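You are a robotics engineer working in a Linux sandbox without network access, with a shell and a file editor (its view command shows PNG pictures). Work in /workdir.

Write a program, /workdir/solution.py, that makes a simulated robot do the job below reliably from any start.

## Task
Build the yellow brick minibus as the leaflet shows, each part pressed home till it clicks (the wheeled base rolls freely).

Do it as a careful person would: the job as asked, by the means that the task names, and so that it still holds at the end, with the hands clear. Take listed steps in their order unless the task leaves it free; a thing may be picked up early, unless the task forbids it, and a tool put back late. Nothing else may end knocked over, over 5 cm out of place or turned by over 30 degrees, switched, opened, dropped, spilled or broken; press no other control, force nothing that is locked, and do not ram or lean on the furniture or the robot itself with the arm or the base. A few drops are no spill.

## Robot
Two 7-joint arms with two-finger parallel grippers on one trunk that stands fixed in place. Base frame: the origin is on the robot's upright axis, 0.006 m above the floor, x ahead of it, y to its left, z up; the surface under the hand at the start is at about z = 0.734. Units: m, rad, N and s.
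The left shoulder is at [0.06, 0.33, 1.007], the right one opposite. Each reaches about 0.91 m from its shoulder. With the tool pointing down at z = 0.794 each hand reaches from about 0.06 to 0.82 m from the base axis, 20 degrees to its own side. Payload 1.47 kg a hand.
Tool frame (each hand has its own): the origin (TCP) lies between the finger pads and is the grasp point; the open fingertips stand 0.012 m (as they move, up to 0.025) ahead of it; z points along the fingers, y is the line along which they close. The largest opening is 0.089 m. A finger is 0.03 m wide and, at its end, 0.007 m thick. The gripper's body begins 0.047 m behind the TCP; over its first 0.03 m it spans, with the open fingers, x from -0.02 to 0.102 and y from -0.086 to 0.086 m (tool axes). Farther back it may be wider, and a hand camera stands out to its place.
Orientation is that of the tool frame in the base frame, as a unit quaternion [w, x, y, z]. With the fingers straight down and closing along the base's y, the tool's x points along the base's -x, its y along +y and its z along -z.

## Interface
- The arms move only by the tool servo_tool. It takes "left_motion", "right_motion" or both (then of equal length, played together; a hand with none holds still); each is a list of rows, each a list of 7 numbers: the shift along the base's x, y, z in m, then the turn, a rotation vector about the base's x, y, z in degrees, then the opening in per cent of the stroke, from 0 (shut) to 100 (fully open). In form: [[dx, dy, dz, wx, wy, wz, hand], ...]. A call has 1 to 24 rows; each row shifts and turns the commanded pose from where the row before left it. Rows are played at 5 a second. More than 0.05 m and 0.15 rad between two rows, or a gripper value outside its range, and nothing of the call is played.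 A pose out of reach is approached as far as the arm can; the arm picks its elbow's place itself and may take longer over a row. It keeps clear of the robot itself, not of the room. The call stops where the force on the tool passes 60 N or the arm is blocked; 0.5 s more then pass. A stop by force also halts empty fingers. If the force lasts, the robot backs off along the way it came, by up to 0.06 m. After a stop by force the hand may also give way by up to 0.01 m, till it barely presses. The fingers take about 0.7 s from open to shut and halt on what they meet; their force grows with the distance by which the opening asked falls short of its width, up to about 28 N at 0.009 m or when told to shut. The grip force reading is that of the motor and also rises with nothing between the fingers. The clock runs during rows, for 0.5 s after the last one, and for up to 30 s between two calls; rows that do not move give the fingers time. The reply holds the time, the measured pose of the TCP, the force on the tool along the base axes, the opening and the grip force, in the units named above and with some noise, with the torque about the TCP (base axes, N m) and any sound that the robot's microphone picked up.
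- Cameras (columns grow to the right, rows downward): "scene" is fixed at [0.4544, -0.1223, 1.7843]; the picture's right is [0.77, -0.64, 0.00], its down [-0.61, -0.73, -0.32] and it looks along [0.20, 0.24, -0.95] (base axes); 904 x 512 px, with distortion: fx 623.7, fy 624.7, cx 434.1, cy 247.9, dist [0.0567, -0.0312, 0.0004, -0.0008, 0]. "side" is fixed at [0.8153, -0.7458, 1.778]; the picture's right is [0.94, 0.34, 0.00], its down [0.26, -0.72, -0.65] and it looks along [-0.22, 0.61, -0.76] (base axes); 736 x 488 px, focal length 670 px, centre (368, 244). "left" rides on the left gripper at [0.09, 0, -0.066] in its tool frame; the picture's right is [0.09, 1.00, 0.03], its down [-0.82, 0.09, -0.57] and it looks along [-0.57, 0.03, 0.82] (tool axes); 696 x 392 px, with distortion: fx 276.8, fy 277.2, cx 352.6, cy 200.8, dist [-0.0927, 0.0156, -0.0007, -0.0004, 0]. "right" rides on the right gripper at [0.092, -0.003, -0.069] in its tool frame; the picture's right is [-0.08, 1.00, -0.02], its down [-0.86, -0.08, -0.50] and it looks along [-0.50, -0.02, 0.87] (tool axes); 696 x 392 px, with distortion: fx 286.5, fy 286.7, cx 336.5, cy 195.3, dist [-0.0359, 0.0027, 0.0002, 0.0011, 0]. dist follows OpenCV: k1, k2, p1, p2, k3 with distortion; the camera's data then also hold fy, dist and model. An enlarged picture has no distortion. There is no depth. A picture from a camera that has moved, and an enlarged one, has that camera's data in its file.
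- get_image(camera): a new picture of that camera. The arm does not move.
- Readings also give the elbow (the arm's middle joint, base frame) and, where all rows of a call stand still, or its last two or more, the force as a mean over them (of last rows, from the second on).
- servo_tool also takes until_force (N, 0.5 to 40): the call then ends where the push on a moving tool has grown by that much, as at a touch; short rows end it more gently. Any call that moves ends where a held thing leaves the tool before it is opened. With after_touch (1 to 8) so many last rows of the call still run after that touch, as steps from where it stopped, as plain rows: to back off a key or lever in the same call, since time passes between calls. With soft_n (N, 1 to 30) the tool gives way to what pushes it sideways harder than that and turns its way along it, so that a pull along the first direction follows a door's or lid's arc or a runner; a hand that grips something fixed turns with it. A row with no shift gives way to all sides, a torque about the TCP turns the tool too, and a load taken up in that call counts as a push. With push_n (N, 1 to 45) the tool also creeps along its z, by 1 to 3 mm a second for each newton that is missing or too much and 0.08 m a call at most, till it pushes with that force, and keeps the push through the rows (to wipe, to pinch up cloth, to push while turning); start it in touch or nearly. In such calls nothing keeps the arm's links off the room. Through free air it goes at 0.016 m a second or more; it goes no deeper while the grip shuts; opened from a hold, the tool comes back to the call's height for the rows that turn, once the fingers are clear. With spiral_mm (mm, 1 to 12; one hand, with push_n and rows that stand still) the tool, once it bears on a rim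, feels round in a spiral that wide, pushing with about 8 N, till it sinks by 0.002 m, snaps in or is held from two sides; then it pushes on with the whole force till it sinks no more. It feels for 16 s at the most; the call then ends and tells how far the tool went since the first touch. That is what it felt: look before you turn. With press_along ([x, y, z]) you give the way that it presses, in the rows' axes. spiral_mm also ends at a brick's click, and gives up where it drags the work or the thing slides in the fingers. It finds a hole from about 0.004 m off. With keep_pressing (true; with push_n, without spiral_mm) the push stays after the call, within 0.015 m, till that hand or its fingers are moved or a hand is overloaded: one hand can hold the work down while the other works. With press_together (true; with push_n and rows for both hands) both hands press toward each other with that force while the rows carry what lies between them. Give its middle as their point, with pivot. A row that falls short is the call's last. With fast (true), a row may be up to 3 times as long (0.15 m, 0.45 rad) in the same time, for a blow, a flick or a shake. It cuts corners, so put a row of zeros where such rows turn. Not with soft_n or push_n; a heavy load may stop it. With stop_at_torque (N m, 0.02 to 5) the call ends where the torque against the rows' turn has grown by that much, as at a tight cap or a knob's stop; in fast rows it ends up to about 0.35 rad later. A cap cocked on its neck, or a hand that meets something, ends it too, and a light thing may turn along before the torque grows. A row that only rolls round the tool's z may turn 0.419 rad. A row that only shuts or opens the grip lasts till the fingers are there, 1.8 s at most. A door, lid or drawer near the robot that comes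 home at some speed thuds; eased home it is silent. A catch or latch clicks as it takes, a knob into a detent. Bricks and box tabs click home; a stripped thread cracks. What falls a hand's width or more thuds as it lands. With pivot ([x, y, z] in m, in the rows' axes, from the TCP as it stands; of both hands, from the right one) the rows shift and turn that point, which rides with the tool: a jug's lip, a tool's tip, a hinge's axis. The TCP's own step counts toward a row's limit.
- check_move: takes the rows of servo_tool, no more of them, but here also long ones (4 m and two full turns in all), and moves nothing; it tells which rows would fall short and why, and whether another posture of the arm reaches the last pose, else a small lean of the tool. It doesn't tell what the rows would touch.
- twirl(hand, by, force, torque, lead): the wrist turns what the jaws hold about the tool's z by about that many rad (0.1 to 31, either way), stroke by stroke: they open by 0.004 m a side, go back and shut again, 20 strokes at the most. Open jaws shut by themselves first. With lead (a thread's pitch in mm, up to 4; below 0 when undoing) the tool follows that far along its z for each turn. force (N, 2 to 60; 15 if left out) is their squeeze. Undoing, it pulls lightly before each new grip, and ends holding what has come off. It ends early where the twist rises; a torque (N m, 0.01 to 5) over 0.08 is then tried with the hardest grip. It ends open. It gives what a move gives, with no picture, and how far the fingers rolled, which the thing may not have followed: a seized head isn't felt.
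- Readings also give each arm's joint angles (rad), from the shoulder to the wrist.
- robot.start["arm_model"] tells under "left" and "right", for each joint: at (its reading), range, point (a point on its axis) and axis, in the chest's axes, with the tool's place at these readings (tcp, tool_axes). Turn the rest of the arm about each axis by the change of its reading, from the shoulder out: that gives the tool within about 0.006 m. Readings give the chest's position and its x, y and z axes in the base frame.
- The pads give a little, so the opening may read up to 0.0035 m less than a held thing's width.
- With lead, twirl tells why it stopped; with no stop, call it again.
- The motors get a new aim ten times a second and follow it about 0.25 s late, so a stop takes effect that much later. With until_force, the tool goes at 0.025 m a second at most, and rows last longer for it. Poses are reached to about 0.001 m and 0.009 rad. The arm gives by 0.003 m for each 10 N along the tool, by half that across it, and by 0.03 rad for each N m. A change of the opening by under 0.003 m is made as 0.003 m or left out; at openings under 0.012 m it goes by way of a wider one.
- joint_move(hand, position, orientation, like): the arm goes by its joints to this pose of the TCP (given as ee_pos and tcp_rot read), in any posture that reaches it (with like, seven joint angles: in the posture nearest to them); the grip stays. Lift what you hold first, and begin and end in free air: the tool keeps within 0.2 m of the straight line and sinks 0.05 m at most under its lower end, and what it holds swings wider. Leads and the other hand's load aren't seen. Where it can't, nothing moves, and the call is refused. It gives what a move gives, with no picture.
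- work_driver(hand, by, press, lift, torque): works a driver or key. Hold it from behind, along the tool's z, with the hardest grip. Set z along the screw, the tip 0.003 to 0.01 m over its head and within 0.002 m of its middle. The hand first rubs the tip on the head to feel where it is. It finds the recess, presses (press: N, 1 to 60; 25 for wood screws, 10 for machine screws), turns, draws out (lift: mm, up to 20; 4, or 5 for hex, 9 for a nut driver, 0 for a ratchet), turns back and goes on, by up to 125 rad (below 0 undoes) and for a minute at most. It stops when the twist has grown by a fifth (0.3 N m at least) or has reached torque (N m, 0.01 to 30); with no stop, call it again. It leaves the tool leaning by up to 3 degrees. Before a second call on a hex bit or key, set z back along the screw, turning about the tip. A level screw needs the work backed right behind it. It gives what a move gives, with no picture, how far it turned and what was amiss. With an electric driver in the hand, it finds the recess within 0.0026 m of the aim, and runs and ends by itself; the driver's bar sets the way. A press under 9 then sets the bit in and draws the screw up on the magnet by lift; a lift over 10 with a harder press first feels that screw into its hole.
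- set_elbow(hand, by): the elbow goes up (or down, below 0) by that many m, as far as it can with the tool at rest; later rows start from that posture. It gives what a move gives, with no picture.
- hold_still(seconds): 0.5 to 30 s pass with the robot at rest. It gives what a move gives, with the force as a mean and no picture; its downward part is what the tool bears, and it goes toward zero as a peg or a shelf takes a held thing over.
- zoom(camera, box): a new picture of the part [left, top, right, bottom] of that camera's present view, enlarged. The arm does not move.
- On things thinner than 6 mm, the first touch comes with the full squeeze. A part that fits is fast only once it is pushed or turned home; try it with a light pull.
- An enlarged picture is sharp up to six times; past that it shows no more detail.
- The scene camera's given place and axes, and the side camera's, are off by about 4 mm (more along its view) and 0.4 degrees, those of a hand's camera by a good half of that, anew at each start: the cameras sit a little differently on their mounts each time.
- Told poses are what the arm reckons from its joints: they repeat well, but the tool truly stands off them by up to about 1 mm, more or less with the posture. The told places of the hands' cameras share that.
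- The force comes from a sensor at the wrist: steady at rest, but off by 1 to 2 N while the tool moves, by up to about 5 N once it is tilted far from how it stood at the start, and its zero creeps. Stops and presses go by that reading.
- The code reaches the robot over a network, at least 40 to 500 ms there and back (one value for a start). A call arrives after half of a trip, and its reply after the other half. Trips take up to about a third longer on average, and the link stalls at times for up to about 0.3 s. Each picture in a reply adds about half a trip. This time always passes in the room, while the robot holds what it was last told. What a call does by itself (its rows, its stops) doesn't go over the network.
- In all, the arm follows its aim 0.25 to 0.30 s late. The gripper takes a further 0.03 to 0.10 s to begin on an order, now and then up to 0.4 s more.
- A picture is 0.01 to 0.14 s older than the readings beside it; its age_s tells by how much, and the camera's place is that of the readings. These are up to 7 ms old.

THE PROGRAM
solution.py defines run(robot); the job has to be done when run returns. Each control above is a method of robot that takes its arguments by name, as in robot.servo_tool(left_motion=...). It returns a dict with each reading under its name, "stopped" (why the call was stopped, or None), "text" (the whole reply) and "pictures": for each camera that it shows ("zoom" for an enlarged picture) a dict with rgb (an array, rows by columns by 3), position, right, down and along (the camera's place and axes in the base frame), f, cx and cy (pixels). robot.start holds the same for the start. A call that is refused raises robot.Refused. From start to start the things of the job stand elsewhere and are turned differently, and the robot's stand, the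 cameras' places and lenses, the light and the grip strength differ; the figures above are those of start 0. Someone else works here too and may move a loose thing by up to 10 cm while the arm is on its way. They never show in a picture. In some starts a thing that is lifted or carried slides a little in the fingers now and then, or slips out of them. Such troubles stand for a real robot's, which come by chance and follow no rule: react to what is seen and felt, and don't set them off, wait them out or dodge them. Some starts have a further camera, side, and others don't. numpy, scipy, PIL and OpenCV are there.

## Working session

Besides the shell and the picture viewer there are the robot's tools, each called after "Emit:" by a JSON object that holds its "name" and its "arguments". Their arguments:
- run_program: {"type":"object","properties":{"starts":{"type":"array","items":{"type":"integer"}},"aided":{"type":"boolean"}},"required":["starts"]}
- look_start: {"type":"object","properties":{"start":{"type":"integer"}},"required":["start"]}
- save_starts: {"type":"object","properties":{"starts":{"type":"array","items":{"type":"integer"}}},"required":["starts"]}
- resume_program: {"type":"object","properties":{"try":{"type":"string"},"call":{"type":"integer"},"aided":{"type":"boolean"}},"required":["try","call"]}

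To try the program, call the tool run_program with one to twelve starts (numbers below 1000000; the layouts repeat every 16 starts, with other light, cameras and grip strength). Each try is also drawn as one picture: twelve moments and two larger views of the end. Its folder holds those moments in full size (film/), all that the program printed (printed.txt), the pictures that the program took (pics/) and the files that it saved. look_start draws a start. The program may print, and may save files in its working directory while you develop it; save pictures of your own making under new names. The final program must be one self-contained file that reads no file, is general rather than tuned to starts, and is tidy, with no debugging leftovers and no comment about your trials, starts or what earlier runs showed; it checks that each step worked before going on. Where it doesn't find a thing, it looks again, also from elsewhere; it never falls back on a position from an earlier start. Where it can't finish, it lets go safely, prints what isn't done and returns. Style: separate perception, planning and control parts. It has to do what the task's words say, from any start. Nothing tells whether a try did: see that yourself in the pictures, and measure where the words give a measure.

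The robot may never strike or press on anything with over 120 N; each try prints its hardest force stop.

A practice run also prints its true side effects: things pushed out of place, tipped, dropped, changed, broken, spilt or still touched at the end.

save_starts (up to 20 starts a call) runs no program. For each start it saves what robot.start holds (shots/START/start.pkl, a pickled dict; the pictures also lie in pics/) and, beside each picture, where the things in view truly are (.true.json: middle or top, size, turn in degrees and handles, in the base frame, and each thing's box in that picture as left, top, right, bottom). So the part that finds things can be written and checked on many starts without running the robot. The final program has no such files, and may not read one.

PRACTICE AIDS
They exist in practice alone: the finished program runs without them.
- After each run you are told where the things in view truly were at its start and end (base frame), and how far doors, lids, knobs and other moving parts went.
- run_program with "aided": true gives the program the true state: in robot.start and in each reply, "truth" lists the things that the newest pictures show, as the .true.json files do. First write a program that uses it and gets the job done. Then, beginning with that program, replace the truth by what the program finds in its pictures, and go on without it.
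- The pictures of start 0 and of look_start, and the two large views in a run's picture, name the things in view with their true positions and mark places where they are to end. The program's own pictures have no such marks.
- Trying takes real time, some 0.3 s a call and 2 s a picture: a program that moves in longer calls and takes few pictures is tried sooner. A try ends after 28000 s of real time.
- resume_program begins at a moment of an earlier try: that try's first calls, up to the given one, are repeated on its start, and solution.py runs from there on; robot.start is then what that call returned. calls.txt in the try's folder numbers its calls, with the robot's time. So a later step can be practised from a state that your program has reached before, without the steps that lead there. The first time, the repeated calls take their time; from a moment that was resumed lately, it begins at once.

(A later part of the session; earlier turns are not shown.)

Emit:
{"name": "run_program", "arguments": {"starts": [99,100,101,102,103,104,105,106,107,108]}}

```text
start 99: the program ran to its end; ended at 601 s after 390 calls; force stops 0; side effects: none; picture: runs/037_start99/film.png
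truly, at the start (base frame, m): dark grey wheeled base middle [0.666, 0.071, 0.766], turned -42.0 degrees; yellow two-by-four brick middle [0.627, 0.356, 0.764], turned -86.0 degrees; yellow two-by-four brick middle [0.627, -0.14, 0.764], turned -92.0 degrees; white two-by-four brick middle [0.726, -0.179, 0.764], turned 172.0 degrees; yellow two-by-four sloped brick middle [0.691, 0.423, 0.764], turned -33.0 degrees; blue one-by-four window frame middle [0.759, 0.419, 0.773], turned 80.0 degrees; blue one-by-two window frame middle [0.674, 0.242, 0.773], turned -15.0 degrees; blue one-by-two window frame middle [0.575, -0.285, 0.773], turned 174.0 degrees; blue one-by-four window frame middle [0.709, 0.311, 0.773], turned -3.0 degrees; yellow two-by-four brick middle [0.814, 0.354, 0.764], turned 152.0 degrees; white two-by-four brick middle [0.731, 0.254, 0.764], turned 115.0 degrees; yellow two-by-four brick middle [0.627, -0.332, 0.764], turned -50.0 degrees; orange round brick middle [0.594, -0.219, 0.764], turned 148.0 degrees
truly, at the end (base frame, m): dark grey wheeled base middle [0.463, -0.003, 0.766], turned -89.0 degrees; yellow two-by-four brick middle [0.462, 0.046, 0.849], turned 1.0 degrees; yellow two-by-four brick middle [0.447, 0.029, 0.792], turned -89.0 degrees; white two-by-four brick middle [0.463, -0.019, 0.792], turned -179.0 degrees; yellow two-by-four sloped brick middle [0.464, -0.051, 0.792], turned -89.0 degrees; blue one-by-four window frame middle [0.463, -0.027, 0.82], turned 1.0 degrees; blue one-by-two window frame middle [0.439, 0.013, 0.82], turned -89.0 degrees; blue one-by-two window frame middle [0.487, 0.014, 0.82], turned 91.0 degrees; blue one-by-four window frame middle [0.462, 0.053, 0.82], turned 1.0 degrees; yellow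 two-by-four brick middle [0.463, -0.019, 0.849], turned 1.0 degrees; white two-by-four brick middle [0.463, 0.013, 0.849], turned 1.0 degrees; yellow two-by-four brick middle [0.479, 0.029, 0.792], turned -89.0 degrees; orange round brick middle [0.463, -0.019, 0.868], turned -179.0 degrees
truly, parts that move: toy wheel turns from 0 (shut) to 360 (open) degrees: -0 at the start, -0 to -0 on the way, -0 at the end; toy wheel turns from 0 (shut) to 360 (open) degrees: -0 at the start, -0 to -0 on the way, -0 at the end; toy wheel turns from 0 (shut) to 360 (open) degrees: -0 at the start, -0 to -0 on the way, -0 at the end; toy wheel turns from 0 (shut) to 360 (open) degrees: -0 at the start, -0 to -0 on the way, -0 at the end; toy wheel turns from 0 (shut) to 360 (open) degrees: 0.9 at the start, 0.9 to 0.9 on the way, 0.9 at the end; toy wheel turns from 0 (shut) to 360 (open) degrees: 0.2 at the start, 0.2 to 0.2 on the way, 0.2 at the end; toy wheel turns from 0 (shut) to 360 (open) degrees: 1.3 at the start, 1.3 to 1.3 on the way, 1.3 at the end; toy wheel turns from 0 (shut) to 360 (open) degrees: 1.1 at the start, 1.1 to 1.1 on the way, 1.1 at the end
The right floor brick is on.
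The left floor brick is on.
The white floor brick is on.
The bonnet is on.
The rear window is on.
The right side window is on.
The left side window is on.
The windscreen is on.
The rear roof brick is on.
The white roof brick is on.
The front roof brick is on.
The roof light is on.
The minibus is built.

start 100: the program ran to its end; ended at 752 s after 425 calls; force stops 0; side effects: none; picture: runs/037_start100/film.png
truly, at the start (base frame, m): dark grey wheeled base middle [0.631, 0.089, 0.761], turned -11.0 degrees; yellow two-by-four brick middle [0.633, 0.468, 0.758], turned -63.0 degrees; yellow two-by-four brick middle [0.732, -0.26, 0.758], turned 156.0 degrees; white two-by-four brick middle [0.7, -0.084, 0.758], turned 124.0 degrees; yellow two-by-four sloped brick middle [0.664, 0.285, 0.758], turned -144.0 degrees; blue one-by-four window frame middle [0.719, 0.454, 0.768], turned -73.0 degrees; blue one-by-two window frame middle [0.703, 0.337, 0.768], turned -97.0 degrees; blue one-by-two window frame middle [0.643, -0.211, 0.768], turned 132.0 degrees; blue one-by-four window frame middle [0.631, 0.38, 0.768], turned 93.0 degrees; yellow two-by-four brick middle [0.567, 0.355, 0.758], turned 110.0 degrees; white two-by-four brick middle [0.561, 0.443, 0.758], turned 115.0 degrees; yellow two-by-four brick middle [0.778, -0.137, 0.758], turned 135.0 degrees; orange round brick middle [0.665, -0.152, 0.758], turned -132.0 degrees; toy wheel middle [0.591, 0.138, 0.757], turned to 0.0 degrees (shut 0.0, open 360.0); toy wheel middle [0.576, 0.059, 0.757], turned to 0.0 degrees (shut 0.0, open 360.0); left brick tray middle [0.678, 0.376, 0.751], turned -81.0 degrees
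truly, at the end (base frame, m): dark grey wheeled base middle [0.47, 0.019, 0.761], turned -90.0 degrees; yellow two-by-four brick middle [0.47, 0.003, 0.844], turned 0.0 degrees; yellow two-by-four brick middle [0.454, 0.051, 0.786], turned -90.0 degrees; white two-by-four brick middle [0.47, 0.035, 0.844], turned -180.0 degrees; yellow two-by-four sloped brick middle [0.471, -0.029, 0.786], turned -90.0 degrees; blue one-by-four window frame middle [0.47, -0.005, 0.815], turned -180.0 degrees; blue one-by-two window frame middle [0.446, 0.035, 0.815], turned -90.0 degrees; blue one-by-two window frame middle [0.494, 0.035, 0.815], turned 90.0 degrees; blue one-by-four window frame middle [0.47, 0.075, 0.815], turned -180.0 degrees; yellow two-by-four brick middle [0.47, 0.067, 0.844], turned -180.0 degrees; white two-by-four brick middle [0.47, 0.003, 0.786], turned 0.0 degrees; yellow two-by-four brick middle [0.486, 0.051, 0.786], turned 90.0 degrees; orange round brick middle [0.47, 0.003, 0.863], turned -90.0 degrees
truly, parts that move: toy wheel turns from 0 (shut) to 360 (open) degrees: 0 at the start, 0 to 0 on the way, 0 at the end; toy wheel turns from 0 (shut) to 360 (open) degrees: 0 at the start, 0 to 0 on the way, 0 at the end; toy wheel turns from 0 (shut) to 360 (open) degrees: 0 at the start, -0.9 to 0 on the way, -0.9 at the end; toy wheel turns from 0 (shut) to 360 (open) degrees: 0 at the start, 0 to 0 on the way, 0 at the end; toy wheel turns from 0 (shut) to 360 (open) degrees: 2.1 at the start, 2.1 to 2.1 on the way, 2.1 at the end; toy wheel turns from 0 (shut) to 360 (open) degrees: -1.1 at the start, -1.1 to -1.1 on the way, -1.1 at the end; toy wheel turns from 0 (shut) to 360 (open) degrees: -0.9 at the start, -0.9 to -0.9 on the way,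 -0.9 at the end; toy wheel turns from 0 (shut) to 360 (open) degrees: 1.3 at the start, 1.3 to 1.3 on the way, 1.3 at the end
The right floor brick is on.
The left floor brick is on.
The white floor brick is on.
The bonnet is on.
The rear window is on.
The right side window is on.
The left side window is on.
The windscreen is on.
The rear roof brick is on.
The white roof brick is on.
The front roof brick is on.
The roof light is on.
The minibus is built.

start 101: the program ran to its end; ended at 604 s after 381 calls; force stops 0; side effects: none; picture: runs/037_start101/film.png
truly, at the start (base frame, m): dark grey wheeled base middle [0.536, 0.134, 0.768], turned 14.0 degrees; yellow two-by-four brick middle [0.711, 0.486, 0.765], turned -151.0 degrees; yellow two-by-four brick middle [0.645, -0.188, 0.765], turned -134.0 degrees; white two-by-four brick middle [0.688, -0.036, 0.765], turned 120.0 degrees; yellow two-by-four sloped brick middle [0.569, 0.529, 0.765], turned -82.0 degrees; blue one-by-four window frame middle [0.628, 0.435, 0.775], turned -157.0 degrees; blue one-by-two window frame middle [0.587, 0.293, 0.775], turned -116.0 degrees; blue one-by-two window frame middle [0.55, -0.248, 0.775], turned -160.0 degrees; blue one-by-four window frame middle [0.568, 0.393, 0.775], turned 79.0 degrees; yellow two-by-four brick middle [0.588, -0.294, 0.765], turned 10.0 degrees; white two-by-four brick middle [0.666, 0.386, 0.765], turned -129.0 degrees; yellow two-by-four brick middle [0.534, 0.335, 0.765], turned 111.0 degrees; orange round brick middle [0.535, -0.147, 0.765], turned 62.0 degrees; toy wheel middle [0.479, 0.162, 0.764], turned to 0.0 degrees (shut 0.0, open 360.0); toy wheel middle [0.498, 0.084, 0.764], turned to 0.0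 degrees (shut 0.0, open 360.0); toy wheel middle [0.574, 0.185, 0.764], turned to 0.0 degrees (shut 0.0, open 360.0)
truly, at the end (base frame, m): dark grey wheeled base middle [0.423, 0.066, 0.768], turned -92.0 degrees; yellow two-by-four brick middle [0.424, 0.114, 0.851], turned 178.0 degrees; yellow two-by-four brick middle [0.408, 0.098, 0.793], turned -92.0 degrees; white two-by-four brick middle [0.423, 0.082, 0.851], turned 178.0 degrees; yellow two-by-four sloped brick middle [0.422, 0.018, 0.793], turned -92.0 degrees; blue one-by-four window frame middle [0.422, 0.042, 0.822], turned 178.0 degrees; blue one-by-two window frame middle [0.4, 0.083, 0.822], turned -92.0 degrees; blue one-by-two window frame middle [0.448, 0.081, 0.822], turned 89.0 degrees; blue one-by-four window frame middle [0.425, 0.122, 0.822], turned 178.0 degrees; yellow two-by-four brick middle [0.423, 0.05, 0.851], turned 178.0 degrees; white two-by-four brick middle [0.423, 0.05, 0.793], turned 178.0 degrees; yellow two-by-four brick middle [0.44, 0.098, 0.793], turned 88.0 degrees; orange round brick middle [0.423, 0.05, 0.87], turned 88.0 degrees; crayons middle [0.444, -0.706, 0.759], turned -3.0 degrees; left brick tray middle [0.625, 0.417, 0.758], turned -89.0 degrees; toy wheel middle [0.384, 0.116, 0.764], turned to 51.3 degrees (shut 0.0, open 360.0)
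truly, parts that move: toy wheel turns from 0 (shut) to 360 (open) degrees: 0 at the start, 0 to 0 on the way, 0 at the end; toy wheel turns from 0 (shut) to 360 (open) degrees: 0 at the start, 0 to 0 on the way, 0 at the end; toy wheel turns from 0 (shut) to 360 (open) degrees: 0 at the start, 0 to 0 on the way, 0 at the end; toy wheel turns from 0 (shut) to 360 (open) degrees: 0 at the start, 0 to 51.3 on the way, 51.3 at the end; toy wheel turns from 0 (shut) to 360 (open) degrees: 0 at the start, 0 to 0 on the way, 0 at the end; toy wheel turns from 0 (shut) to 360 (open) degrees: 6.9 at the start, 6.9 to 6.9 on the way, 6.9 at the end; toy wheel turns from 0 (shut) to 360 (open) degrees: 0 at the start, 0 to 0 on the way, 0 at the end; toy wheel turns from 0 (shut) to 360 (open) degrees: 8.3 at the start, 8.3 to 8.3 on the way, 8.3 at the end
The right floor brick is on.
The left floor brick is on.
The white floor brick is on.
The bonnet is on.
The rear window is on.
The right side window is on.
The left side window is on.
The windscreen is on.
The rear roof brick is on.
The white roof brick is on.
The front roof brick is on.
The roof light is on.
The minibus is built.

start 102: the program ran to its end; ended at 657 s after 463 calls; force stops 0; side effects: none; picture: runs/037_start102/film.png
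truly, at the start (base frame, m): dark grey wheeled base middle [0.506, -0.044, 0.763], turned -12.0 degrees; yellow two-by-four brick middle [0.534, 0.325, 0.761], turned 49.0 degrees; yellow two-by-four brick middle [0.62, 0.37, 0.761], turned 27.0 degrees; white two-by-four brick middle [0.501, -0.217, 0.761], turned 81.0 degrees; yellow two-by-four sloped brick middle [0.635, -0.393, 0.761], turned -101.0 degrees; blue one-by-four window frame middle [0.591, -0.196, 0.77], turned -24.0 degrees; blue one-by-two window frame middle [0.557, -0.425, 0.77], turned 52.0 degrees; blue one-by-two window frame middle [0.498, 0.238, 0.77], turned 34.0 degrees; blue one-by-four window frame middle [0.574, -0.24, 0.77], turned -41.0 degrees; yellow two-by-four brick middle [0.502, -0.292, 0.761], turned -177.0 degrees; white two-by-four brick middle [0.617, 0.285, 0.761], turned 168.0 degrees; yellow two-by-four brick middle [0.624, -0.309, 0.761], turned 76.0 degrees; orange round brick middle [0.68, 0.337, 0.761], turned 101.0 degrees; toy wheel middle [0.466, 0.006, 0.759], turned to 0.0 degrees (shut 0.0, open 360.0); toy wheel middle [0.449, -0.073, 0.759], turned to 0.0 degrees (shut 0.0, open 360.0); toy wheel middle [0.562, -0.015, 0.759], turned to 0.0 degrees (shut 0.0, open 360.0)
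truly, at the end (base frame, m): dark grey wheeled base middle [0.447, -0.019, 0.763], turned -90.0 degrees; yellow two-by-four brick middle [0.463, -0.051, 0.789], turned -90.0 degrees; yellow two-by-four brick middle [0.431, -0.051, 0.789], turned 90.0 degrees; white two-by-four brick middle [0.447, -0.036, 0.847], turned -180.0 degrees; yellow two-by-four sloped brick middle [0.447, 0.029, 0.789], turned 90.0 degrees; blue one-by-four window frame middle [0.447, 0.004, 0.818], turned 0.0 degrees; blue one-by-two window frame middle [0.471, -0.035, 0.818], turned 90.0 degrees; blue one-by-two window frame middle [0.423, -0.036, 0.818], turned 90.0 degrees; blue one-by-four window frame middle [0.447, -0.075, 0.818], turned -180.0 degrees; yellow two-by-four brick middle [0.447, -0.004, 0.847], turned -180.0 degrees; white two-by-four brick middle [0.447, -0.003, 0.789], turned 0.0 degrees; yellow two-by-four brick middle [0.447, -0.068, 0.847], turned 0.0 degrees; orange round brick middle [0.447, -0.004, 0.866], turned 90.0 degrees; left brick tray middle [0.593, -0.315, 0.753], turned -87.0 degrees; right brick tray middle [0.613, 0.263, 0.753], turned -91.0 degrees
truly, parts that move: toy wheel turns from 0 (shut) to 360 (open) degrees: 0 at the start, 0 to 0 on the way, 0 at the end; toy wheel turns from 0 (shut) to 360 (open) degrees: 0 at the start, 0 to 0 on the way, 0 at the end; toy wheel turns from 0 (shut) to 360 (open) degrees: 0 at the start, 0 to 0 on the way, 0 at the end; toy wheel turns from 0 (shut) to 360 (open) degrees: 0 at the start, 0 to 0 on the way, 0 at the end; toy wheel turns from 0 (shut) to 360 (open) degrees: -1.2 at the start, -1.2 to -1.2 on the way, -1.2 at the end; toy wheel turns from 0 (shut) to 360 (open) degrees: 0.6 at the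 start, 0.6 to 0.6 on the way, 0.6 at the end; toy wheel turns from 0 (shut) to 360 (open) degrees: -0.1 at the start, -0.1 to -0.1 on the way, -0.1 at the end; toy wheel turns from 0 (shut) to 360 (open) degrees: -1.5 at the start, -1.5 to -1.5 on the way, -1.5 at the end
Setback: the fingers did not get hold of the yellow brick.
The right floor brick is on.
The left floor brick is on.
The white floor brick is on.
The bonnet is on.
The rear window is on.
The right side window is on.
The left side window is on.
The windscreen is on.
The rear roof brick is on.
The white roof brick is on.
The front roof brick is on.
The roof light is on.
The minibus is built.

start 103: the program ran to its end; ended at 578 s after 377 calls; force stops 0; side effects: none; picture: runs/037_start103/film.png
truly, at the start (base frame, m): dark grey wheeled base middle [0.631, 0.064, 0.761], turned 79.0 degrees; yellow two-by-four brick middle [0.532, 0.453, 0.759], turned -111.0 degrees; yellow two-by-four brick middle [0.633, 0.272, 0.759], turned -26.0 degrees; white two-by-four brick middle [0.661, -0.145, 0.759], turned -71.0 degrees; yellow two-by-four sloped brick middle [0.519, -0.175, 0.759], turned -65.0 degrees; blue one-by-four window frame middle [0.667, 0.47, 0.769], turned 136.0 degrees; blue one-by-two window frame middle [0.592, 0.447, 0.769], turned 127.0 degrees; blue one-by-two window frame middle [0.53, -0.31, 0.769], turned 29.0 degrees; blue one-by-four window frame middle [0.59, 0.375, 0.769], turned 94.0 degrees; yellow two-by-four brick middle [0.653, 0.339, 0.759], turned 104.0 degrees; white two-by-four brick middle [0.522, 0.349, 0.759], turned 73.0 degrees; yellow two-by-four brick middle [0.637, -0.299, 0.759], turned 11.0 degrees; orange round brick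 middle [0.508, -0.276, 0.759], turned 98.0 degrees; toy wheel middle [0.583, 0.023, 0.757], turned to 0.0 degrees (shut 0.0, open 360.0); toy wheel middle [0.601, 0.12, 0.757], turned to 0.0 degrees (shut 0.0, open 360.0); left brick tray middle [0.634, 0.353, 0.751], turned -95.0 degrees
truly, at the end (base frame, m): dark grey wheeled base middle [0.454, 0.037, 0.761], turned 90.0 degrees; yellow two-by-four brick middle [0.454, 0.021, 0.845], turned -180.0 degrees; yellow two-by-four brick middle [0.469, 0.069, 0.787], turned -90.0 degrees; white two-by-four brick middle [0.454, 0.021, 0.787], turned 0.0 degrees; yellow two-by-four sloped brick middle [0.454, -0.011, 0.787], turned -90.0 degrees; blue one-by-four window frame middle [0.454, 0.013, 0.816], turned 1.0 degrees; blue one-by-two window frame middle [0.429, 0.053, 0.816], turned 90.0 degrees; blue one-by-two window frame middle [0.477, 0.053, 0.816], turned 90.0 degrees; blue one-by-four window frame middle [0.453, 0.093, 0.816], turned -180.0 degrees; yellow two-by-four brick middle [0.453, 0.085, 0.845], turned -179.0 degrees; white two-by-four brick middle [0.453, 0.053, 0.845], turned 0.0 degrees; yellow two-by-four brick middle [0.437, 0.069, 0.787], turned 90.0 degrees; orange round brick middle [0.454, 0.021, 0.864], turned 91.0 degrees; left brick tray middle [0.634, 0.353, 0.751], turned -95.0 degrees
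truly, parts that move: toy wheel turns from 0 (shut) to 360 (open) degrees: 0 at the start, 0 to 0 on the way, 0 at the end; toy wheel turns from 0 (shut) to 360 (open) degrees: 0 at the start, 0 to 0 on the way, 0 at the end; toy wheel turns from 0 (shut) to 360 (open) degrees: 0 at the start, 0 to 0 on the way, 0 at the end; toy wheel turns from 0 (shut) to 360 (open) degrees: 0 at the start, 0 to 0 on the way, 0 at the end; toy wheel turns from 0 (shut) to 360 (open) degrees: 0.3 at the start, 0.3 to 0.3 on the way, 0.3 at the end; toy wheel turns from 0 (shut) to 360 (open) degrees: 0.3 at the start, 0.3 to 0.3 on the way, 0.3 at the end; toy wheel turns from 0 (shut) to 360 (open) degrees: 0 at the start, 0 to 0 on the way, 0 at the end; toy wheel turns from 0 (shut) to 360 (open) degrees: 0.4 at the start, 0.4 to 0.4 on the way, 0.4 at the end
The right floor brick is on.
The left floor brick is on.
The white floor brick is on.
The bonnet is on.
The rear window is on.
The right side window is on.
The left side window is on.
The windscreen is on.
The rear roof brick is on.
The white roof brick is on.
The front roof brick is on.
The roof light is on.
The minibus is built.

start 104: the program ran to its end; ended at 740 s after 374 calls; force stops 0; side effects: none; picture: runs/037_start104/film.png
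truly, at the start (base frame, m): dark grey wheeled base middle [0.685, 0.053, 0.754], turned 109.0 degrees; yellow two-by-four brick middle [0.741, -0.152, 0.752], turned -18.0 degrees; yellow two-by-four brick middle [0.715, -0.296, 0.752], turned 74.0 degrees; white two-by-four brick middle [0.618, -0.191, 0.752], turned 171.0 degrees; yellow two-by-four sloped brick middle [0.791, 0.291, 0.752], turned 22.0 degrees; blue one-by-four window frame middle [0.674, 0.459, 0.761], turned -85.0 degrees; blue one-by-two window frame middle [0.595, 0.296, 0.761], turned -120.0 degrees; blue one-by-two window frame middle [0.622, -0.327, 0.761], turned -24.0 degrees; blue one-by-four window frame middle [0.686, 0.251, 0.761], turned -126.0 degrees; yellow two-by-four brick middle [0.768, 0.448, 0.752], turned 150.0 degrees; white two-by-four brick middle [0.693, 0.351, 0.752], turned 132.0 degrees; yellow two-by-four brick middle [0.638, 0.414, 0.752], turned -69.0 degrees; orange round brick middle [0.611, -0.277, 0.752], turned -177.0 degrees; left brick tray middle [0.681, 0.346, 0.744], turned -85.0 degrees; toy wheel middle [0.631, 0.086, 0.75], turned to -0.0 degrees (shut 0.0, open 360.0); toy wheel middle [0.707, 0.112, 0.75], turned to -0.0 degrees (shut 0.0, open 360.0)
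truly, at the end (base frame, m): dark grey wheeled base middle [0.471, -0.001, 0.754], turned 89.0 degrees; yellow two-by-four brick middle [0.487, 0.031, 0.78], turned -91.0 degrees; yellow two-by-four brick middle [0.455, 0.031, 0.78], turned 89.0 degrees; white two-by-four brick middle [0.471, 0.015, 0.837], turned 179.0 degrees; yellow two-by-four sloped brick middle [0.47, -0.049, 0.78], turned -91.0 degrees; blue one-by-four window frame middle [0.47, -0.025, 0.808], turned 179.0 degrees; blue one-by-two window frame middle [0.447, 0.015, 0.808], turned -91.0 degrees; blue one-by-two window frame middle [0.495, 0.014, 0.808], turned -91.0 degrees; blue one-by-four window frame middle [0.472, 0.055, 0.808], turned -1.0 degrees; yellow two-by-four brick middle [0.471, -0.017, 0.837], turned 179.0 degrees; white two-by-four brick middle [0.471, -0.017, 0.78], turned -1.0 degrees; yellow two-by-four brick middle [0.472, 0.047, 0.837], turned -1.0 degrees; orange round brick middle [0.471, -0.017, 0.856], turned 179.0 degrees
truly, parts that move: toy wheel turns from 0 (shut) to 360 (open) degrees: -0 at the start, -0 to -0 on the way, -0 at the end; toy wheel turns from 0 (shut) to 360 (open) degrees: -0 at the start, -0 to -0 on the way, -0 at the end; toy wheel turns from 0 (shut) to 360 (open) degrees: -0 at the start, -0 to -0 on the way, -0 at the end; toy wheel turns from 0 (shut) to 360 (open) degrees: -0 at the start, -0 to -0 on the way, -0 at the end; toy wheel turns from 0 (shut) to 360 (open) degrees: 2.4 at the start, 2.4 to 2.4 on the way, 2.4 at the end; toy wheel turns from 0 (shut) to 360 (open) degrees: -2.4 at the start, -2.4 to -2.4 on the way, -2.4 at the end; toy wheel turns from 0 (shut) to 360 (open) degrees: 1.5 at the start, 1.5 to 1.5 on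 the way, 1.5 at the end; toy wheel turns from 0 (shut) to 360 (open) degrees: 1.2 at the start, 1.2 to 1.2 on the way, 1.2 at the end
The right floor brick is on.
The left floor brick is on.
The white floor brick is on.
The bonnet is on.
The rear window is on.
The right side window is on.
The left side window is on.
The windscreen is on.
The rear roof brick is on.
The white roof brick is on.
The front roof brick is on.
The roof light is on.
The minibus is built.

start 105: the program ran to its end; ended at 682 s after 427 calls; force stops 0; side effects: none; picture: runs/037_start105/film.png
truly, at the start (base frame, m): dark grey wheeled base middle [0.606, 0.057, 0.753], turned -30.0 degrees; yellow two-by-four brick middle [0.787, -0.28, 0.751], turned -71.0 degrees; yellow two-by-four brick middle [0.693, 0.303, 0.751], turned -117.0 degrees; white two-by-four brick middle [0.595, -0.28, 0.751], turned 178.0 degrees; yellow two-by-four sloped brick middle [0.638, -0.201, 0.751], turned -148.0 degrees; blue one-by-four window frame middle [0.689, -0.182, 0.761], turned 123.0 degrees; blue one-by-two window frame middle [0.704, -0.323, 0.761], turned -65.0 degrees; blue one-by-two window frame middle [0.552, 0.195, 0.761], turned -71.0 degrees; blue one-by-four window frame middle [0.693, -0.266, 0.761], turned 178.0 degrees; yellow two-by-four brick middle [0.619, 0.425, 0.751], turned -70.0 degrees; white two-by-four brick middle [0.662, -0.413, 0.751], turned -158.0 degrees; yellow two-by-four brick middle [0.552, 0.4, 0.751], turned 27.0 degrees; orange round brick middle [0.552, 0.303, 0.751], turned -79.0 degrees; toy wheel middle [0.628, -0.003, 0.749], turned to -0.0 degrees (shut 0.0, open 360.0); toy wheel middle [0.543, 0.047, 0.749], turned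 to -0.0 degrees (shut 0.0, open 360.0); left brick tray middle [0.694, -0.284, 0.743], turned -77.0 degrees
truly, at the end (base frame, m): dark grey wheeled base middle [0.45, 0.001, 0.753], turned -90.0 degrees; yellow two-by-four brick middle [0.451, 0.017, 0.837], turned 0.0 degrees; yellow two-by-four brick middle [0.434, -0.031, 0.779], turned -90.0 degrees; white two-by-four brick middle [0.451, -0.015, 0.837], turned 0.0 degrees; yellow two-by-four sloped brick middle [0.45, 0.049, 0.779], turned 90.0 degrees; blue one-by-four window frame middle [0.45, 0.025, 0.808], turned 180.0 degrees; blue one-by-two window frame middle [0.475, -0.015, 0.808], turned -90.0 degrees; blue one-by-two window frame middle [0.427, -0.015, 0.808], turned -90.0 degrees; blue one-by-four window frame middle [0.45, -0.055, 0.808], turned 0.0 degrees; yellow two-by-four brick middle [0.466, -0.031, 0.779], turned -90.0 degrees; white two-by-four brick middle [0.45, 0.017, 0.779], turned 180.0 degrees; yellow two-by-four brick middle [0.45, -0.047, 0.837], turned -180.0 degrees; orange round brick middle [0.451, 0.017, 0.856], turned -90.0 degrees
truly, parts that move: toy wheel turns from 0 (shut) to 360 (open) degrees: -0 at the start, -0 to -0 on the way, -0 at the end; toy wheel turns from 0 (shut) to 360 (open) degrees: -0 at the start, -0 to -0 on the way, -0 at the end; toy wheel turns from 0 (shut) to 360 (open) degrees: -0 at the start, -0 to -0 on the way, -0 at the end; toy wheel turns from 0 (shut) to 360 (open) degrees: -0 at the start, -0 to -0 on the way, -0 at the end; toy wheel turns from 0 (shut) to 360 (open) degrees: -0 at the start, -0 to -0 on the way, -0 at the end; toy wheel turns from 0 (shut) to 360 (open) degrees: -0.2 at the start, -0.2 to -0.2 on the way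, -0.2 at the end; toy wheel turns from 0 (shut) to 360 (open) degrees: -0.1 at the start, -0.1 to -0.1 on the way, -0.1 at the end; toy wheel turns from 0 (shut) to 360 (open) degrees: -0.6 at the start, -0.6 to -0.6 on the way, -0.6 at the end
Setback: the fingers did not get hold of the yellow brick.
The right floor brick is on.
The left floor brick is on.
The white floor brick is on.
The bonnet is on.
The rear window is on.
The right side window is on.
The left side window is on.
The windscreen is on.
The rear roof brick is on.
The white roof brick is on.
The front roof brick is on.
The roof light is on.
The minibus is built.

start 106: the program ran to its end; ended at 553 s after 388 calls; force stops 0; side effects: none; picture: runs/037_start106/film.png
truly, at the start (base frame, m): dark grey wheeled base middle [0.599, 0.054, 0.757], turned 103.0 degrees; yellow two-by-four brick middle [0.518, 0.433, 0.755], turned 11.0 degrees; yellow two-by-four brick middle [0.737, -0.351, 0.755], turned 12.0 degrees; white two-by-four brick middle [0.549, -0.288, 0.755], turned 114.0 degrees; yellow two-by-four sloped brick middle [0.581, 0.448, 0.755], turned 9.0 degrees; blue one-by-four window frame middle [0.637, 0.402, 0.765], turned 92.0 degrees; blue one-by-two window frame middle [0.545, 0.371, 0.765], turned -174.0 degrees; blue one-by-two window frame middle [0.603, -0.399, 0.765], turned 59.0 degrees; blue one-by-four window frame middle [0.648, 0.249, 0.765], turned -163.0 degrees; yellow two-by-four brick middle [0.529, 0.255, 0.755], turned -122.0 degrees; white two-by-four brick middle [0.654, 0.332, 0.755], turned 178.0 degrees; yellow two-by-four brick middle [0.638, -0.261, 0.755], turned -114.0 degrees; orange round brick middle [0.586, -0.339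, 0.755], turned -38.0 degrees; toy wheel middle [0.548, 0.093, 0.753], turned to -0.0 degrees (shut 0.0, open 360.0); toy wheel middle [0.626, 0.111, 0.753], turned to -0.0 degrees (shut 0.0, open 360.0); toy wheel middle [0.571, -0.003, 0.753], turned to -0.0 degrees (shut 0.0, open 360.0)
truly, at the end (base frame, m): dark grey wheeled base middle [0.453, -0.003, 0.757], turned 89.0 degrees; yellow two-by-four brick middle [0.453, -0.02, 0.841], turned 179.0 degrees; yellow two-by-four brick middle [0.469, 0.028, 0.783], turned 89.0 degrees; white two-by-four brick middle [0.453, 0.013, 0.841], turned 179.0 degrees; yellow two-by-four sloped brick middle [0.452, -0.051, 0.783], turned -91.0 degrees; blue one-by-four window frame middle [0.454, 0.053, 0.812], turned 179.0 degrees; blue one-by-two window frame middle [0.429, 0.013, 0.812], turned -91.0 degrees; blue one-by-two window frame middle [0.477, 0.012, 0.812], turned 89.0 degrees; blue one-by-four window frame middle [0.452, -0.027, 0.812], turned 179.0 degrees; yellow two-by-four brick middle [0.454, 0.045, 0.841], turned -1.0 degrees; white two-by-four brick middle [0.453, -0.019, 0.783], turned -1.0 degrees; yellow two-by-four brick middle [0.437, 0.029, 0.783], turned -91.0 degrees; orange round brick middle [0.453, -0.02, 0.86], turned -1.0 degrees; left brick tray middle [0.624, 0.338, 0.747], turned -89.0 degrees
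truly, parts that move: toy wheel turns from 0 (shut) to 360 (open) degrees: -0 at the start, -0 to -0 on the way, -0 at the end; toy wheel turns from 0 (shut) to 360 (open) degrees: -0 at the start, -0 to -0 on the way, -0 at the end; toy wheel turns from 0 (shut) to 360 (open) degrees: -0 at the start, -0 to -0 on the way, -0 at the end; toy wheel turns from 0 (shut) to 360 (open) degrees: -0 at the start, -1.2 to 15.6 on the way, 10.1 at the end; toy wheel turns from 0 (shut) to 360 (open) degrees: -0 at the start, -1.3 to -0 on the way, -1.3 at the end; toy wheel turns from 0 (shut) to 360 (open) degrees: 2 at the start, 2 to 2 on the way, 2 at the end; toy wheel turns from 0 (shut) to 360 (open) degrees: 0.1 at the start, 0.1 to 0.1 on the way, 0.1 at the end; toy wheel turns from 0 (shut) to 360 (open) degrees: 2 at the start, 2 to 2 on the way, 2 at the end
The right floor brick is on.
The left floor brick is on.
The white floor brick is on.
The bonnet is on.
The rear window is on.
The right side window is on.
The left side window is on.
The windscreen is on.
The rear roof brick is on.
The white roof brick is on.
The front roof brick is on.
The roof light is on.
The minibus is built.

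start 107: the program ran to its end; ended at 645 s after 446 calls; force stops 0; side effects: none; picture: runs/037_start107/film.png
truly, at the start (base frame, m): dark grey wheeled base middle [0.671, 0.045, 0.75], turned 69.0 degrees; yellow two-by-four brick middle [0.709, 0.319, 0.748], turned -49.0 degrees; yellow two-by-four brick middle [0.605, 0.422, 0.748], turned -138.0 degrees; white two-by-four brick middle [0.525, -0.106, 0.748], turned -101.0 degrees; yellow two-by-four sloped brick middle [0.699, -0.155, 0.748], turned -35.0 degrees; blue one-by-four window frame middle [0.691, 0.506, 0.753], turned -6.0 degrees; blue one-by-two window frame middle [0.59, -0.314, 0.757], turned 0.0 degrees; blue one-by-two window frame middle [0.579, 0.253, 0.757], turned 78.0 degrees; blue one-by-four window frame middle [0.555, -0.255, 0.757], turned 19.0 degrees; yellow two-by-four brick middle [0.607, -0.109, 0.748], turned 74.0 degrees; white two-by-four brick middle [0.682, 0.455, 0.748], turned 78.0 degrees; yellow two-by-four brick middle [0.657, -0.237, 0.748], turned 4.0 degrees; orange round brick middle [0.618, 0.358, 0.748], turned -153.0 degrees; toy wheel middle [0.651, 0.105, 0.746], turned to -0.0 degrees (shut 0.0, open 360.0); toy wheel middle [0.616, 0.014, 0.746], turned to -0.0 degrees (shut 0.0, open 360.0); left brick tray middle [0.628, -0.225, 0.74], turned -98.0 degrees
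truly, at the end (base frame, m): dark grey wheeled base middle [0.441, 0.067, 0.75], turned 92.0 degrees; yellow two-by-four brick middle [0.458, 0.035, 0.776], turned -88.0 degrees; yellow two-by-four brick middle [0.44, 0.083, 0.833], turned -178.0 degrees; white two-by-four brick middle [0.44, 0.083, 0.776], turned 1.0 degrees; yellow two-by-four sloped brick middle [0.439, 0.115, 0.776], turned 92.0 degrees; blue one-by-four window frame middle [0.44, 0.091, 0.804], turned 2.0 degrees; blue one-by-two window frame middle [0.417, 0.05, 0.804], turned -89.0 degrees; blue one-by-two window frame middle [0.465, 0.052, 0.804], turned 91.0 degrees; blue one-by-four window frame middle [0.442, 0.011, 0.804], turned 2.0 degrees; yellow two-by-four brick middle [0.442, 0.019, 0.833], turned 2.0 degrees; white two-by-four brick middle [0.441, 0.051, 0.833], turned 1.0 degrees; yellow two-by-four brick middle [0.426, 0.035, 0.776], turned -89.0 degrees; orange round brick middle [0.44, 0.083, 0.852], turned -178.0 degrees; crayons middle [0.361, -0.74, 0.741], turned -11.0 degrees; toy wheel middle [0.399, 0.115, 0.746], turned to 21.4 degrees (shut 0.0, open 360.0); clay middle [0.468, -0.773, 0.742], turned -92.0 degrees
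truly, parts that move: toy wheel turns from 0 (shut) to 360 (open) degrees: -0 at the start, -0 to -0 on the way, -0 at the end; toy wheel turns from 0 (shut) to 360 (open) degrees: -0 at the start, -0 to -0 on the way, -0 at the end; toy wheel turns from 0 (shut) to 360 (open) degrees: -0 at the start, -0 to -0 on the way, -0 at the end; toy wheel turns from 0 (shut) to 360 (open) degrees: -3.7 at the start, -3.7 to -3.7 on the way, -3.7 at the end; toy wheel turns from 0 (shut) to 360 (open) degrees: 1.8 at the start, 1.8 to 1.8 on the way, 1.8 at the end; toy wheel turns from 0 (shut) to 360 (open) degrees: -1.8 at the start, -1.8 to -1.8 on the way, -1.8 at the end; toy wheel turns from 0 (shut) to 360 (open) degrees: -3.8 at the start, -3.8 to -3.8 on the way, -3.8 at the end; toy wheel turns from 0 (shut) to 360 (open) degrees: 1.8 at the start, 1.8 to 1.8 on the way, 1.8 at the end
The right floor brick is on.
The left floor brick is on.
The white floor brick is on.
The bonnet is on.
The rear window is on.
The right side window is on.
The left side window is on.
The windscreen is on.
The rear roof brick is on.
The white roof brick is on.
The front roof brick is on.
Setback: the fingers did not get hold of the orange round brick.
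The roof light is on.
The minibus is built.

start 108: the program ran to its end; ended at 799 s after 421 calls; force stops 0; side effects: none; picture: runs/037_start108/film.png
truly, at the start (base frame, m): dark grey wheeled base middle [0.725, 0.038, 0.75], turned -152.0 degrees; yellow two-by-four brick middle [0.825, -0.185, 0.747], turned 151.0 degrees; yellow two-by-four brick middle [0.554, 0.309, 0.747], turned -34.0 degrees; white two-by-four brick middle [0.668, 0.154, 0.747], turned 3.0 degrees; yellow two-by-four sloped brick middle [0.73, -0.304, 0.747], turned -117.0 degrees; blue one-by-four window frame middle [0.742, -0.149, 0.757], turned -87.0 degrees; blue one-by-two window frame middle [0.744, -0.234, 0.757], turned 175.0 degrees; blue one-by-two window frame middle [0.596, 0.151, 0.757], turned 102.0 degrees; blue one-by-four window frame middle [0.773, -0.36, 0.757], turned -1.0 degrees; yellow two-by-four brick middle [0.653, -0.246, 0.747], turned 12.0 degrees; white two-by-four brick middle [0.685, -0.158, 0.747], turned -111.0 degrees; yellow two-by-four brick middle [0.718, 0.34, 0.747], turned -12.0 degrees; orange round brick middle [0.579, 0.228, 0.747], turned 159.0 degrees; right brick tray middle [0.682, 0.277, 0.74], turned -68.0 degrees; toy wheel middle [0.662, 0.051, 0.746], turned to -0.0 degrees (shut 0.0, open 360.0); toy wheel middle [0.749, 0.097, 0.746], turned to -0.0 degrees (shut 0.0, open 360.0)
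truly, at the end (base frame, m): dark grey wheeled base middle [0.468, -0.002, 0.75], turned -91.0 degrees; yellow two-by-four brick middle [0.468, 0.013, 0.833], turned -1.0 degrees; yellow two-by-four brick middle [0.467, -0.051, 0.833], turned 179.0 degrees; white two-by-four brick middle [0.468, 0.014, 0.775], turned -1.0 degrees; yellow two-by-four sloped brick middle [0.469, 0.046, 0.775], turned 89.0 degrees; blue one-by-four window frame middle [0.468, 0.021, 0.804], turned -1.0 degrees; blue one-by-two window frame middle [0.443, -0.018, 0.804], turned 89.0 degrees; blue one-by-two window frame middle [0.491, -0.019, 0.804], turned 89.0 degrees; blue one-by-four window frame middle [0.467, -0.058, 0.804], turned 179.0 degrees; yellow two-by-four brick middle [0.451, -0.034, 0.775], turned -91.0 degrees; white two-by-four brick middle [0.467, -0.019, 0.833], turned -1.0 degrees; yellow two-by-four brick middle [0.483, -0.035, 0.775], turned -91.0 degrees; orange round brick middle [0.468, 0.013, 0.852], turned 89.0 degrees
truly, parts that move: toy wheel turns from 0 (shut) to 360 (open) degrees: -0 at the start, -0 to -0 on the way, 0 at the end; toy wheel turns from 0 (shut) to 360 (open) degrees: -0 at the start, -0 to -0 on the way, -0 at the end; toy wheel turns from 0 (shut) to 360 (open) degrees: -0 at the start, -0.1 to -0 on the way, -0.1 at the end; toy wheel turns from 0 (shut) to 360 (open) degrees: 0.1 at the start, 0.1 to 0.1 on the way, 0.1 at the end; toy wheel turns from 0 (shut) to 360 (open) degrees: -0.1 at the start, -0.1 to -0.1 on the way, -0.1 at the end; toy wheel turns from 0 (shut) to 360 (open) degrees: 0 at the start, 0 to 0 on the way, 0 at the end; toy wheel turns from 0 (shut) to 360 (open) degrees: 0.6 at the start, 0.6 to 0.6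 on the way, 0.6 at the end; toy wheel turns from 0 (shut) to 360 (open) degrees: -0.1 at the start, -0.1 to -0.1 on the way, -0.1 at the end
The right floor brick is on.
The left floor brick is on.
The white floor brick is on.
The bonnet is on.
The rear window is on.
The right side window is on.
The left side window is on.
The windscreen is on.
The rear roof brick is on.
The white roof brick is on.
The front roof brick is on.
The roof light is on.
The minibus is built.
```

```bash
cd /workdir && cp solution.py dev/good_037.py && ls runs/037_start107 runs/037_start107/film | head -40; ls runs/037_start107/pics | tail -5; for s in 99 100 101 102 103 104 105 106 107 108; do echo -n "$s: "; grep -ci "click" runs/037_start$s/calls.txt; done; head -20 runs/037_start107/calls.txt | cut -c1-250
```

```text
runs/037_start107:
calls.txt
film
film.png
pics
printed.txt
solution.py

runs/037_start107/film:
00_0s.png
01_47s.png
02_69s.png
03_91s.png
04_128s.png
05_164s.png
06_219s.png
07_275s.png
08_343s.png
09_429s.png
10_529s.png
11_645s.png
486_zoom.png
488_zoom.json
488_zoom.png
489_zoom.json
489_zoom.png
99: 0
100: 0
101: 0
102: 0
103: 0
104: 0
105: 0
106: 0
107: 0
108: 0
1 3.8 s joint_move
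2 7.4 s joint_move
3 7.5 s zoom
4 7.7 s zoom
5 7.8 s zoom
6 8.0 s zoom
7 8.1 s zoom
8 35.4 s servo_tool
9 36.2 s servo_tool
10 36.3 s zoom
11 38.7 s servo_tool
12 41.2 s servo_tool
13 42.2 s servo_tool
14 43.9 s servo_tool
15 44.9 s servo_tool
16 47.3 s servo_tool
17 48.2 s servo_tool
18 50.6 s servo_tool
19 53.0 s servo_tool
20 54.1 s servo_tool
```

View /workdir/runs/037_start107/film.png

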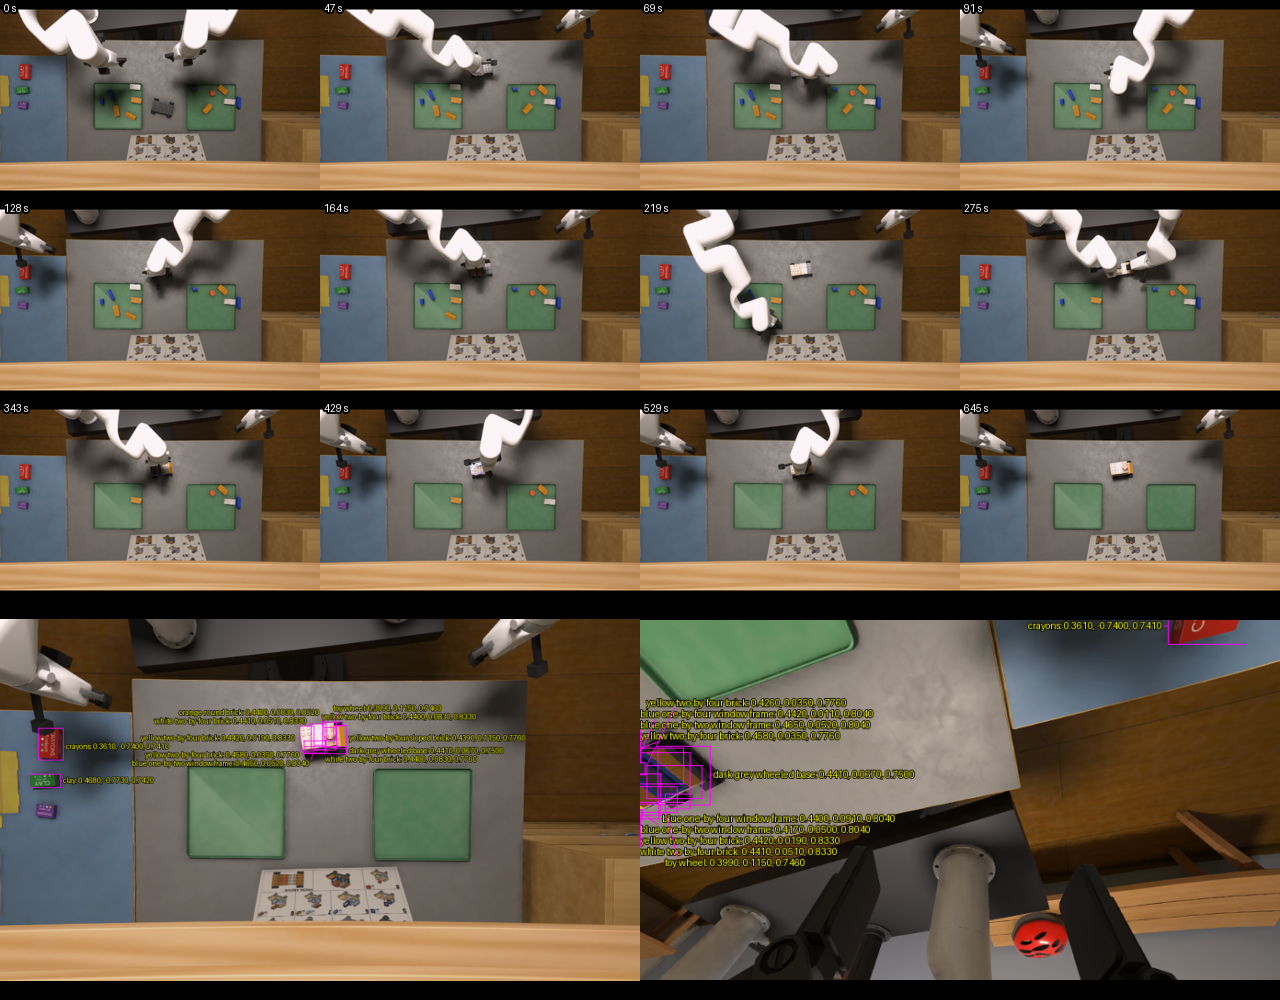

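View /workdir/runs/037_start102/film.png

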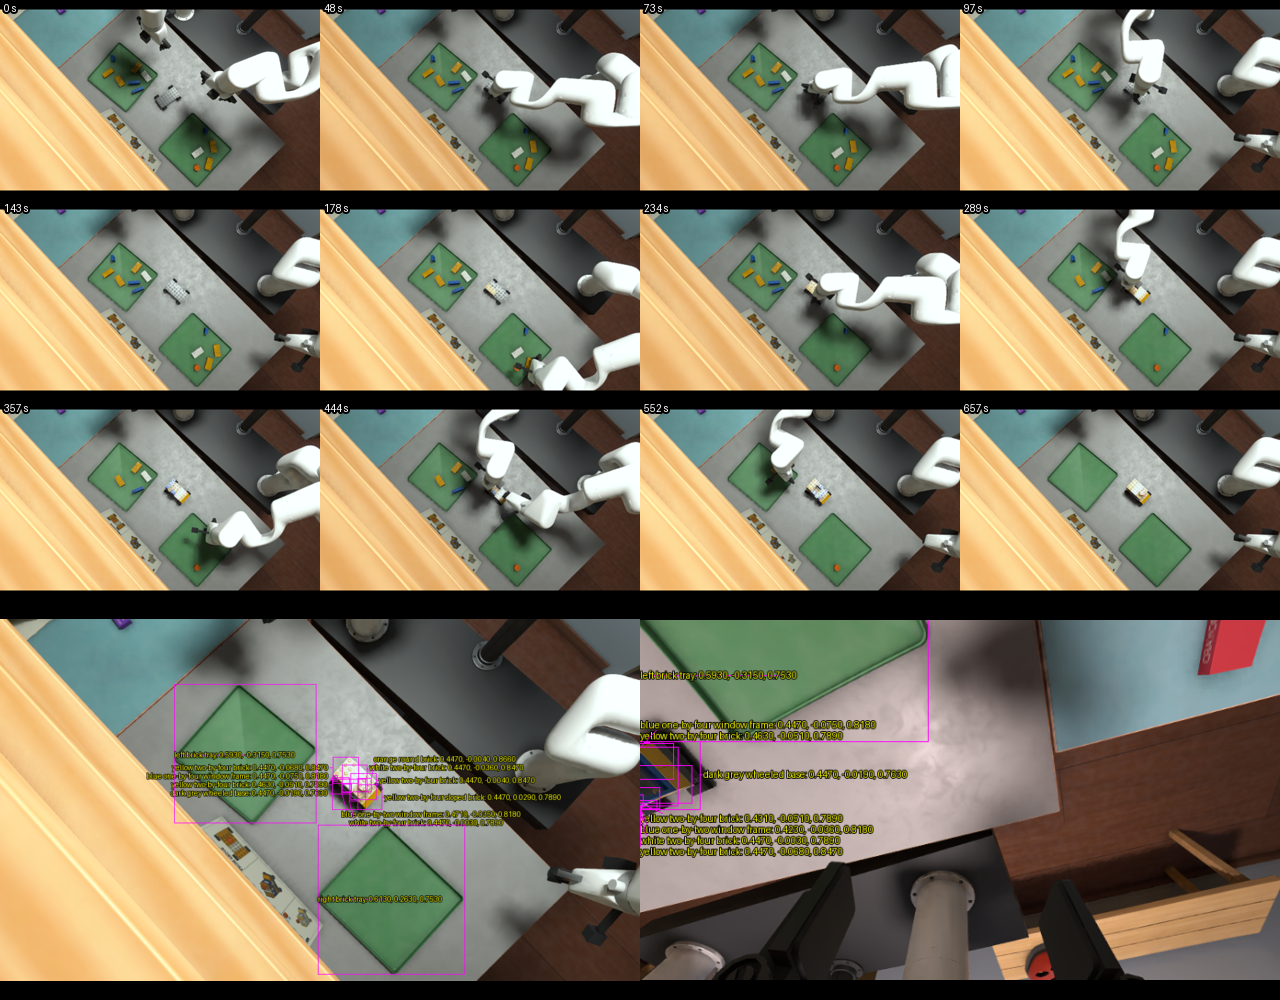

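```bash
cd /workdir && python3 - <<'E'
import glob,cv2,numpy as np
tiles=[]
for s in range(99,109):
    fs=sorted(glob.glob(f'runs/037_start{s}/pics/*.png'))
    im=cv2.imread(fs[-1]); h,w=im.shape[:2]
    k=min(380/w,300/h); im=cv2.resize(im,None,fx=k,fy=k,interpolation=cv2.INTER_AREA)
    t=np.zeros((300,380,3),np.uint8); t[:im.shape[0],:im.shape[1]]=im[:300,:380]
    cv2.putText(t,str(s),(5,20),0,0.7,(0,0,255),2); tiles.append(t)
tiles+= [np.zeros_like(tiles[0])]*2
cv2.imwrite('dev/end037.png',np.vstack([np.hstack(tiles[i:i+4]) for i in (0,4,8)]))
E
grep -n "did not get hold" -B45 -A12 solution.py | sed -n 1,120p
```

```text
1750-    def trying(self, tool):
1751-        """Notes a tool pose if it leads to a setback, so that the next plan is another one."""
1752-        try:
1753-            yield
1754-        except Setback:
1755-            self.world.mishaps.append(tool)
1756-            raise
1757-
1758-    def approach(self, things, step):
1759-        """Brings a hand over one of these things and settles, from close by, how to take it."""
1760-        looked = []
1761-        for _ in range(6):
1762-            pick = plan_pick(self.world, things, self.shoulders, step)
1763-            if pick is None:
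1764-                break
1765-            arm, hover = self.arms[pick.side], raised(pick.tool, 0.07)
1766-            change = difference(arm.tool, hover)
1767-            near = length(change[:3]) < 0.025 and length(change[3:]) < 20 * DEG
1768-            if looked[-1:] == [arm] and (near or looked.count(arm) > 1):
1769-                return pick
1770-            arm.opening = STROKE
1771-            with self.trying(pick.tool):
1772-                self.travel(arm, hover)
1773-                things = [self.close_look(arm, pick.thing)]
1774-            looked.append(arm)
1775-        raise Setback(f"there is no way to take the {things[0].kind.name}")
1776-
1777-    def take(self, pick):
1778-        """Shuts the fingers on a thing; gives the arm that holds it."""
1779-        arm = self.arms[pick.side]
1780-        if not arm.is_at(raised(pick.tool, 0.07)):
1781-            self.travel(arm, raised(pick.tool, 0.07))
1782-        arm.opening = pick.opening
1783-        arm.move(raised(pick.tool, 0.05), 0.008)
1784-        if not arm.feel(raised(pick.tool, 5 * MM), 5, 5 * MM):
1785-            arm.feel(pick.tool, 5, 2.5 * MM)
1786-        if length(arm.tool[:3, 3] - pick.tool[:3, 3]) < 3 * MM:
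1787-            arm.grip(0)
1788-            if abs(arm.width - pick.grasp.width) < 4 * MM:
1789-                self.world.loose = [thing for thing in self.world.loose if thing is not pick.thing]
1790-                arm.load = Thing(pick.thing.kind, inverse(arm.tool) @ pick.thing.pose)
1791-                return arm
1792-            arm.grip(pick.opening)
1793-        self.world.mishaps.append(pick.tool)
1794-        arm.move(raised(arm.tool, 0.06), 0.02)
1795:        raise Setback(f"the fingers did not get hold of the {pick.thing.kind.name}")
1796-
1797-    def carry(self, arm, place):
1798-        """Brings the hand's load to a pose."""
1799-        goal = place @ inverse(arm.load.pose)
1800-        below = [tool[2, 3] - part[2, 3] + underside(arm.load.kind, part)
1801-                 for tool, part in ((arm.tool, arm.tool @ arm.load.pose), (goal, place))]
1802-        self.travel(arm, goal, max(0.025, *below), 0.03)
1803-
1804-    def put_down(self, arm, place):
1805-        """Carries the hand's load to a pose on the table and lets go of it; gives where it stands."""
1806-        hold = inverse(arm.load.pose)
1807-        with self.trying(place @ hold):
```

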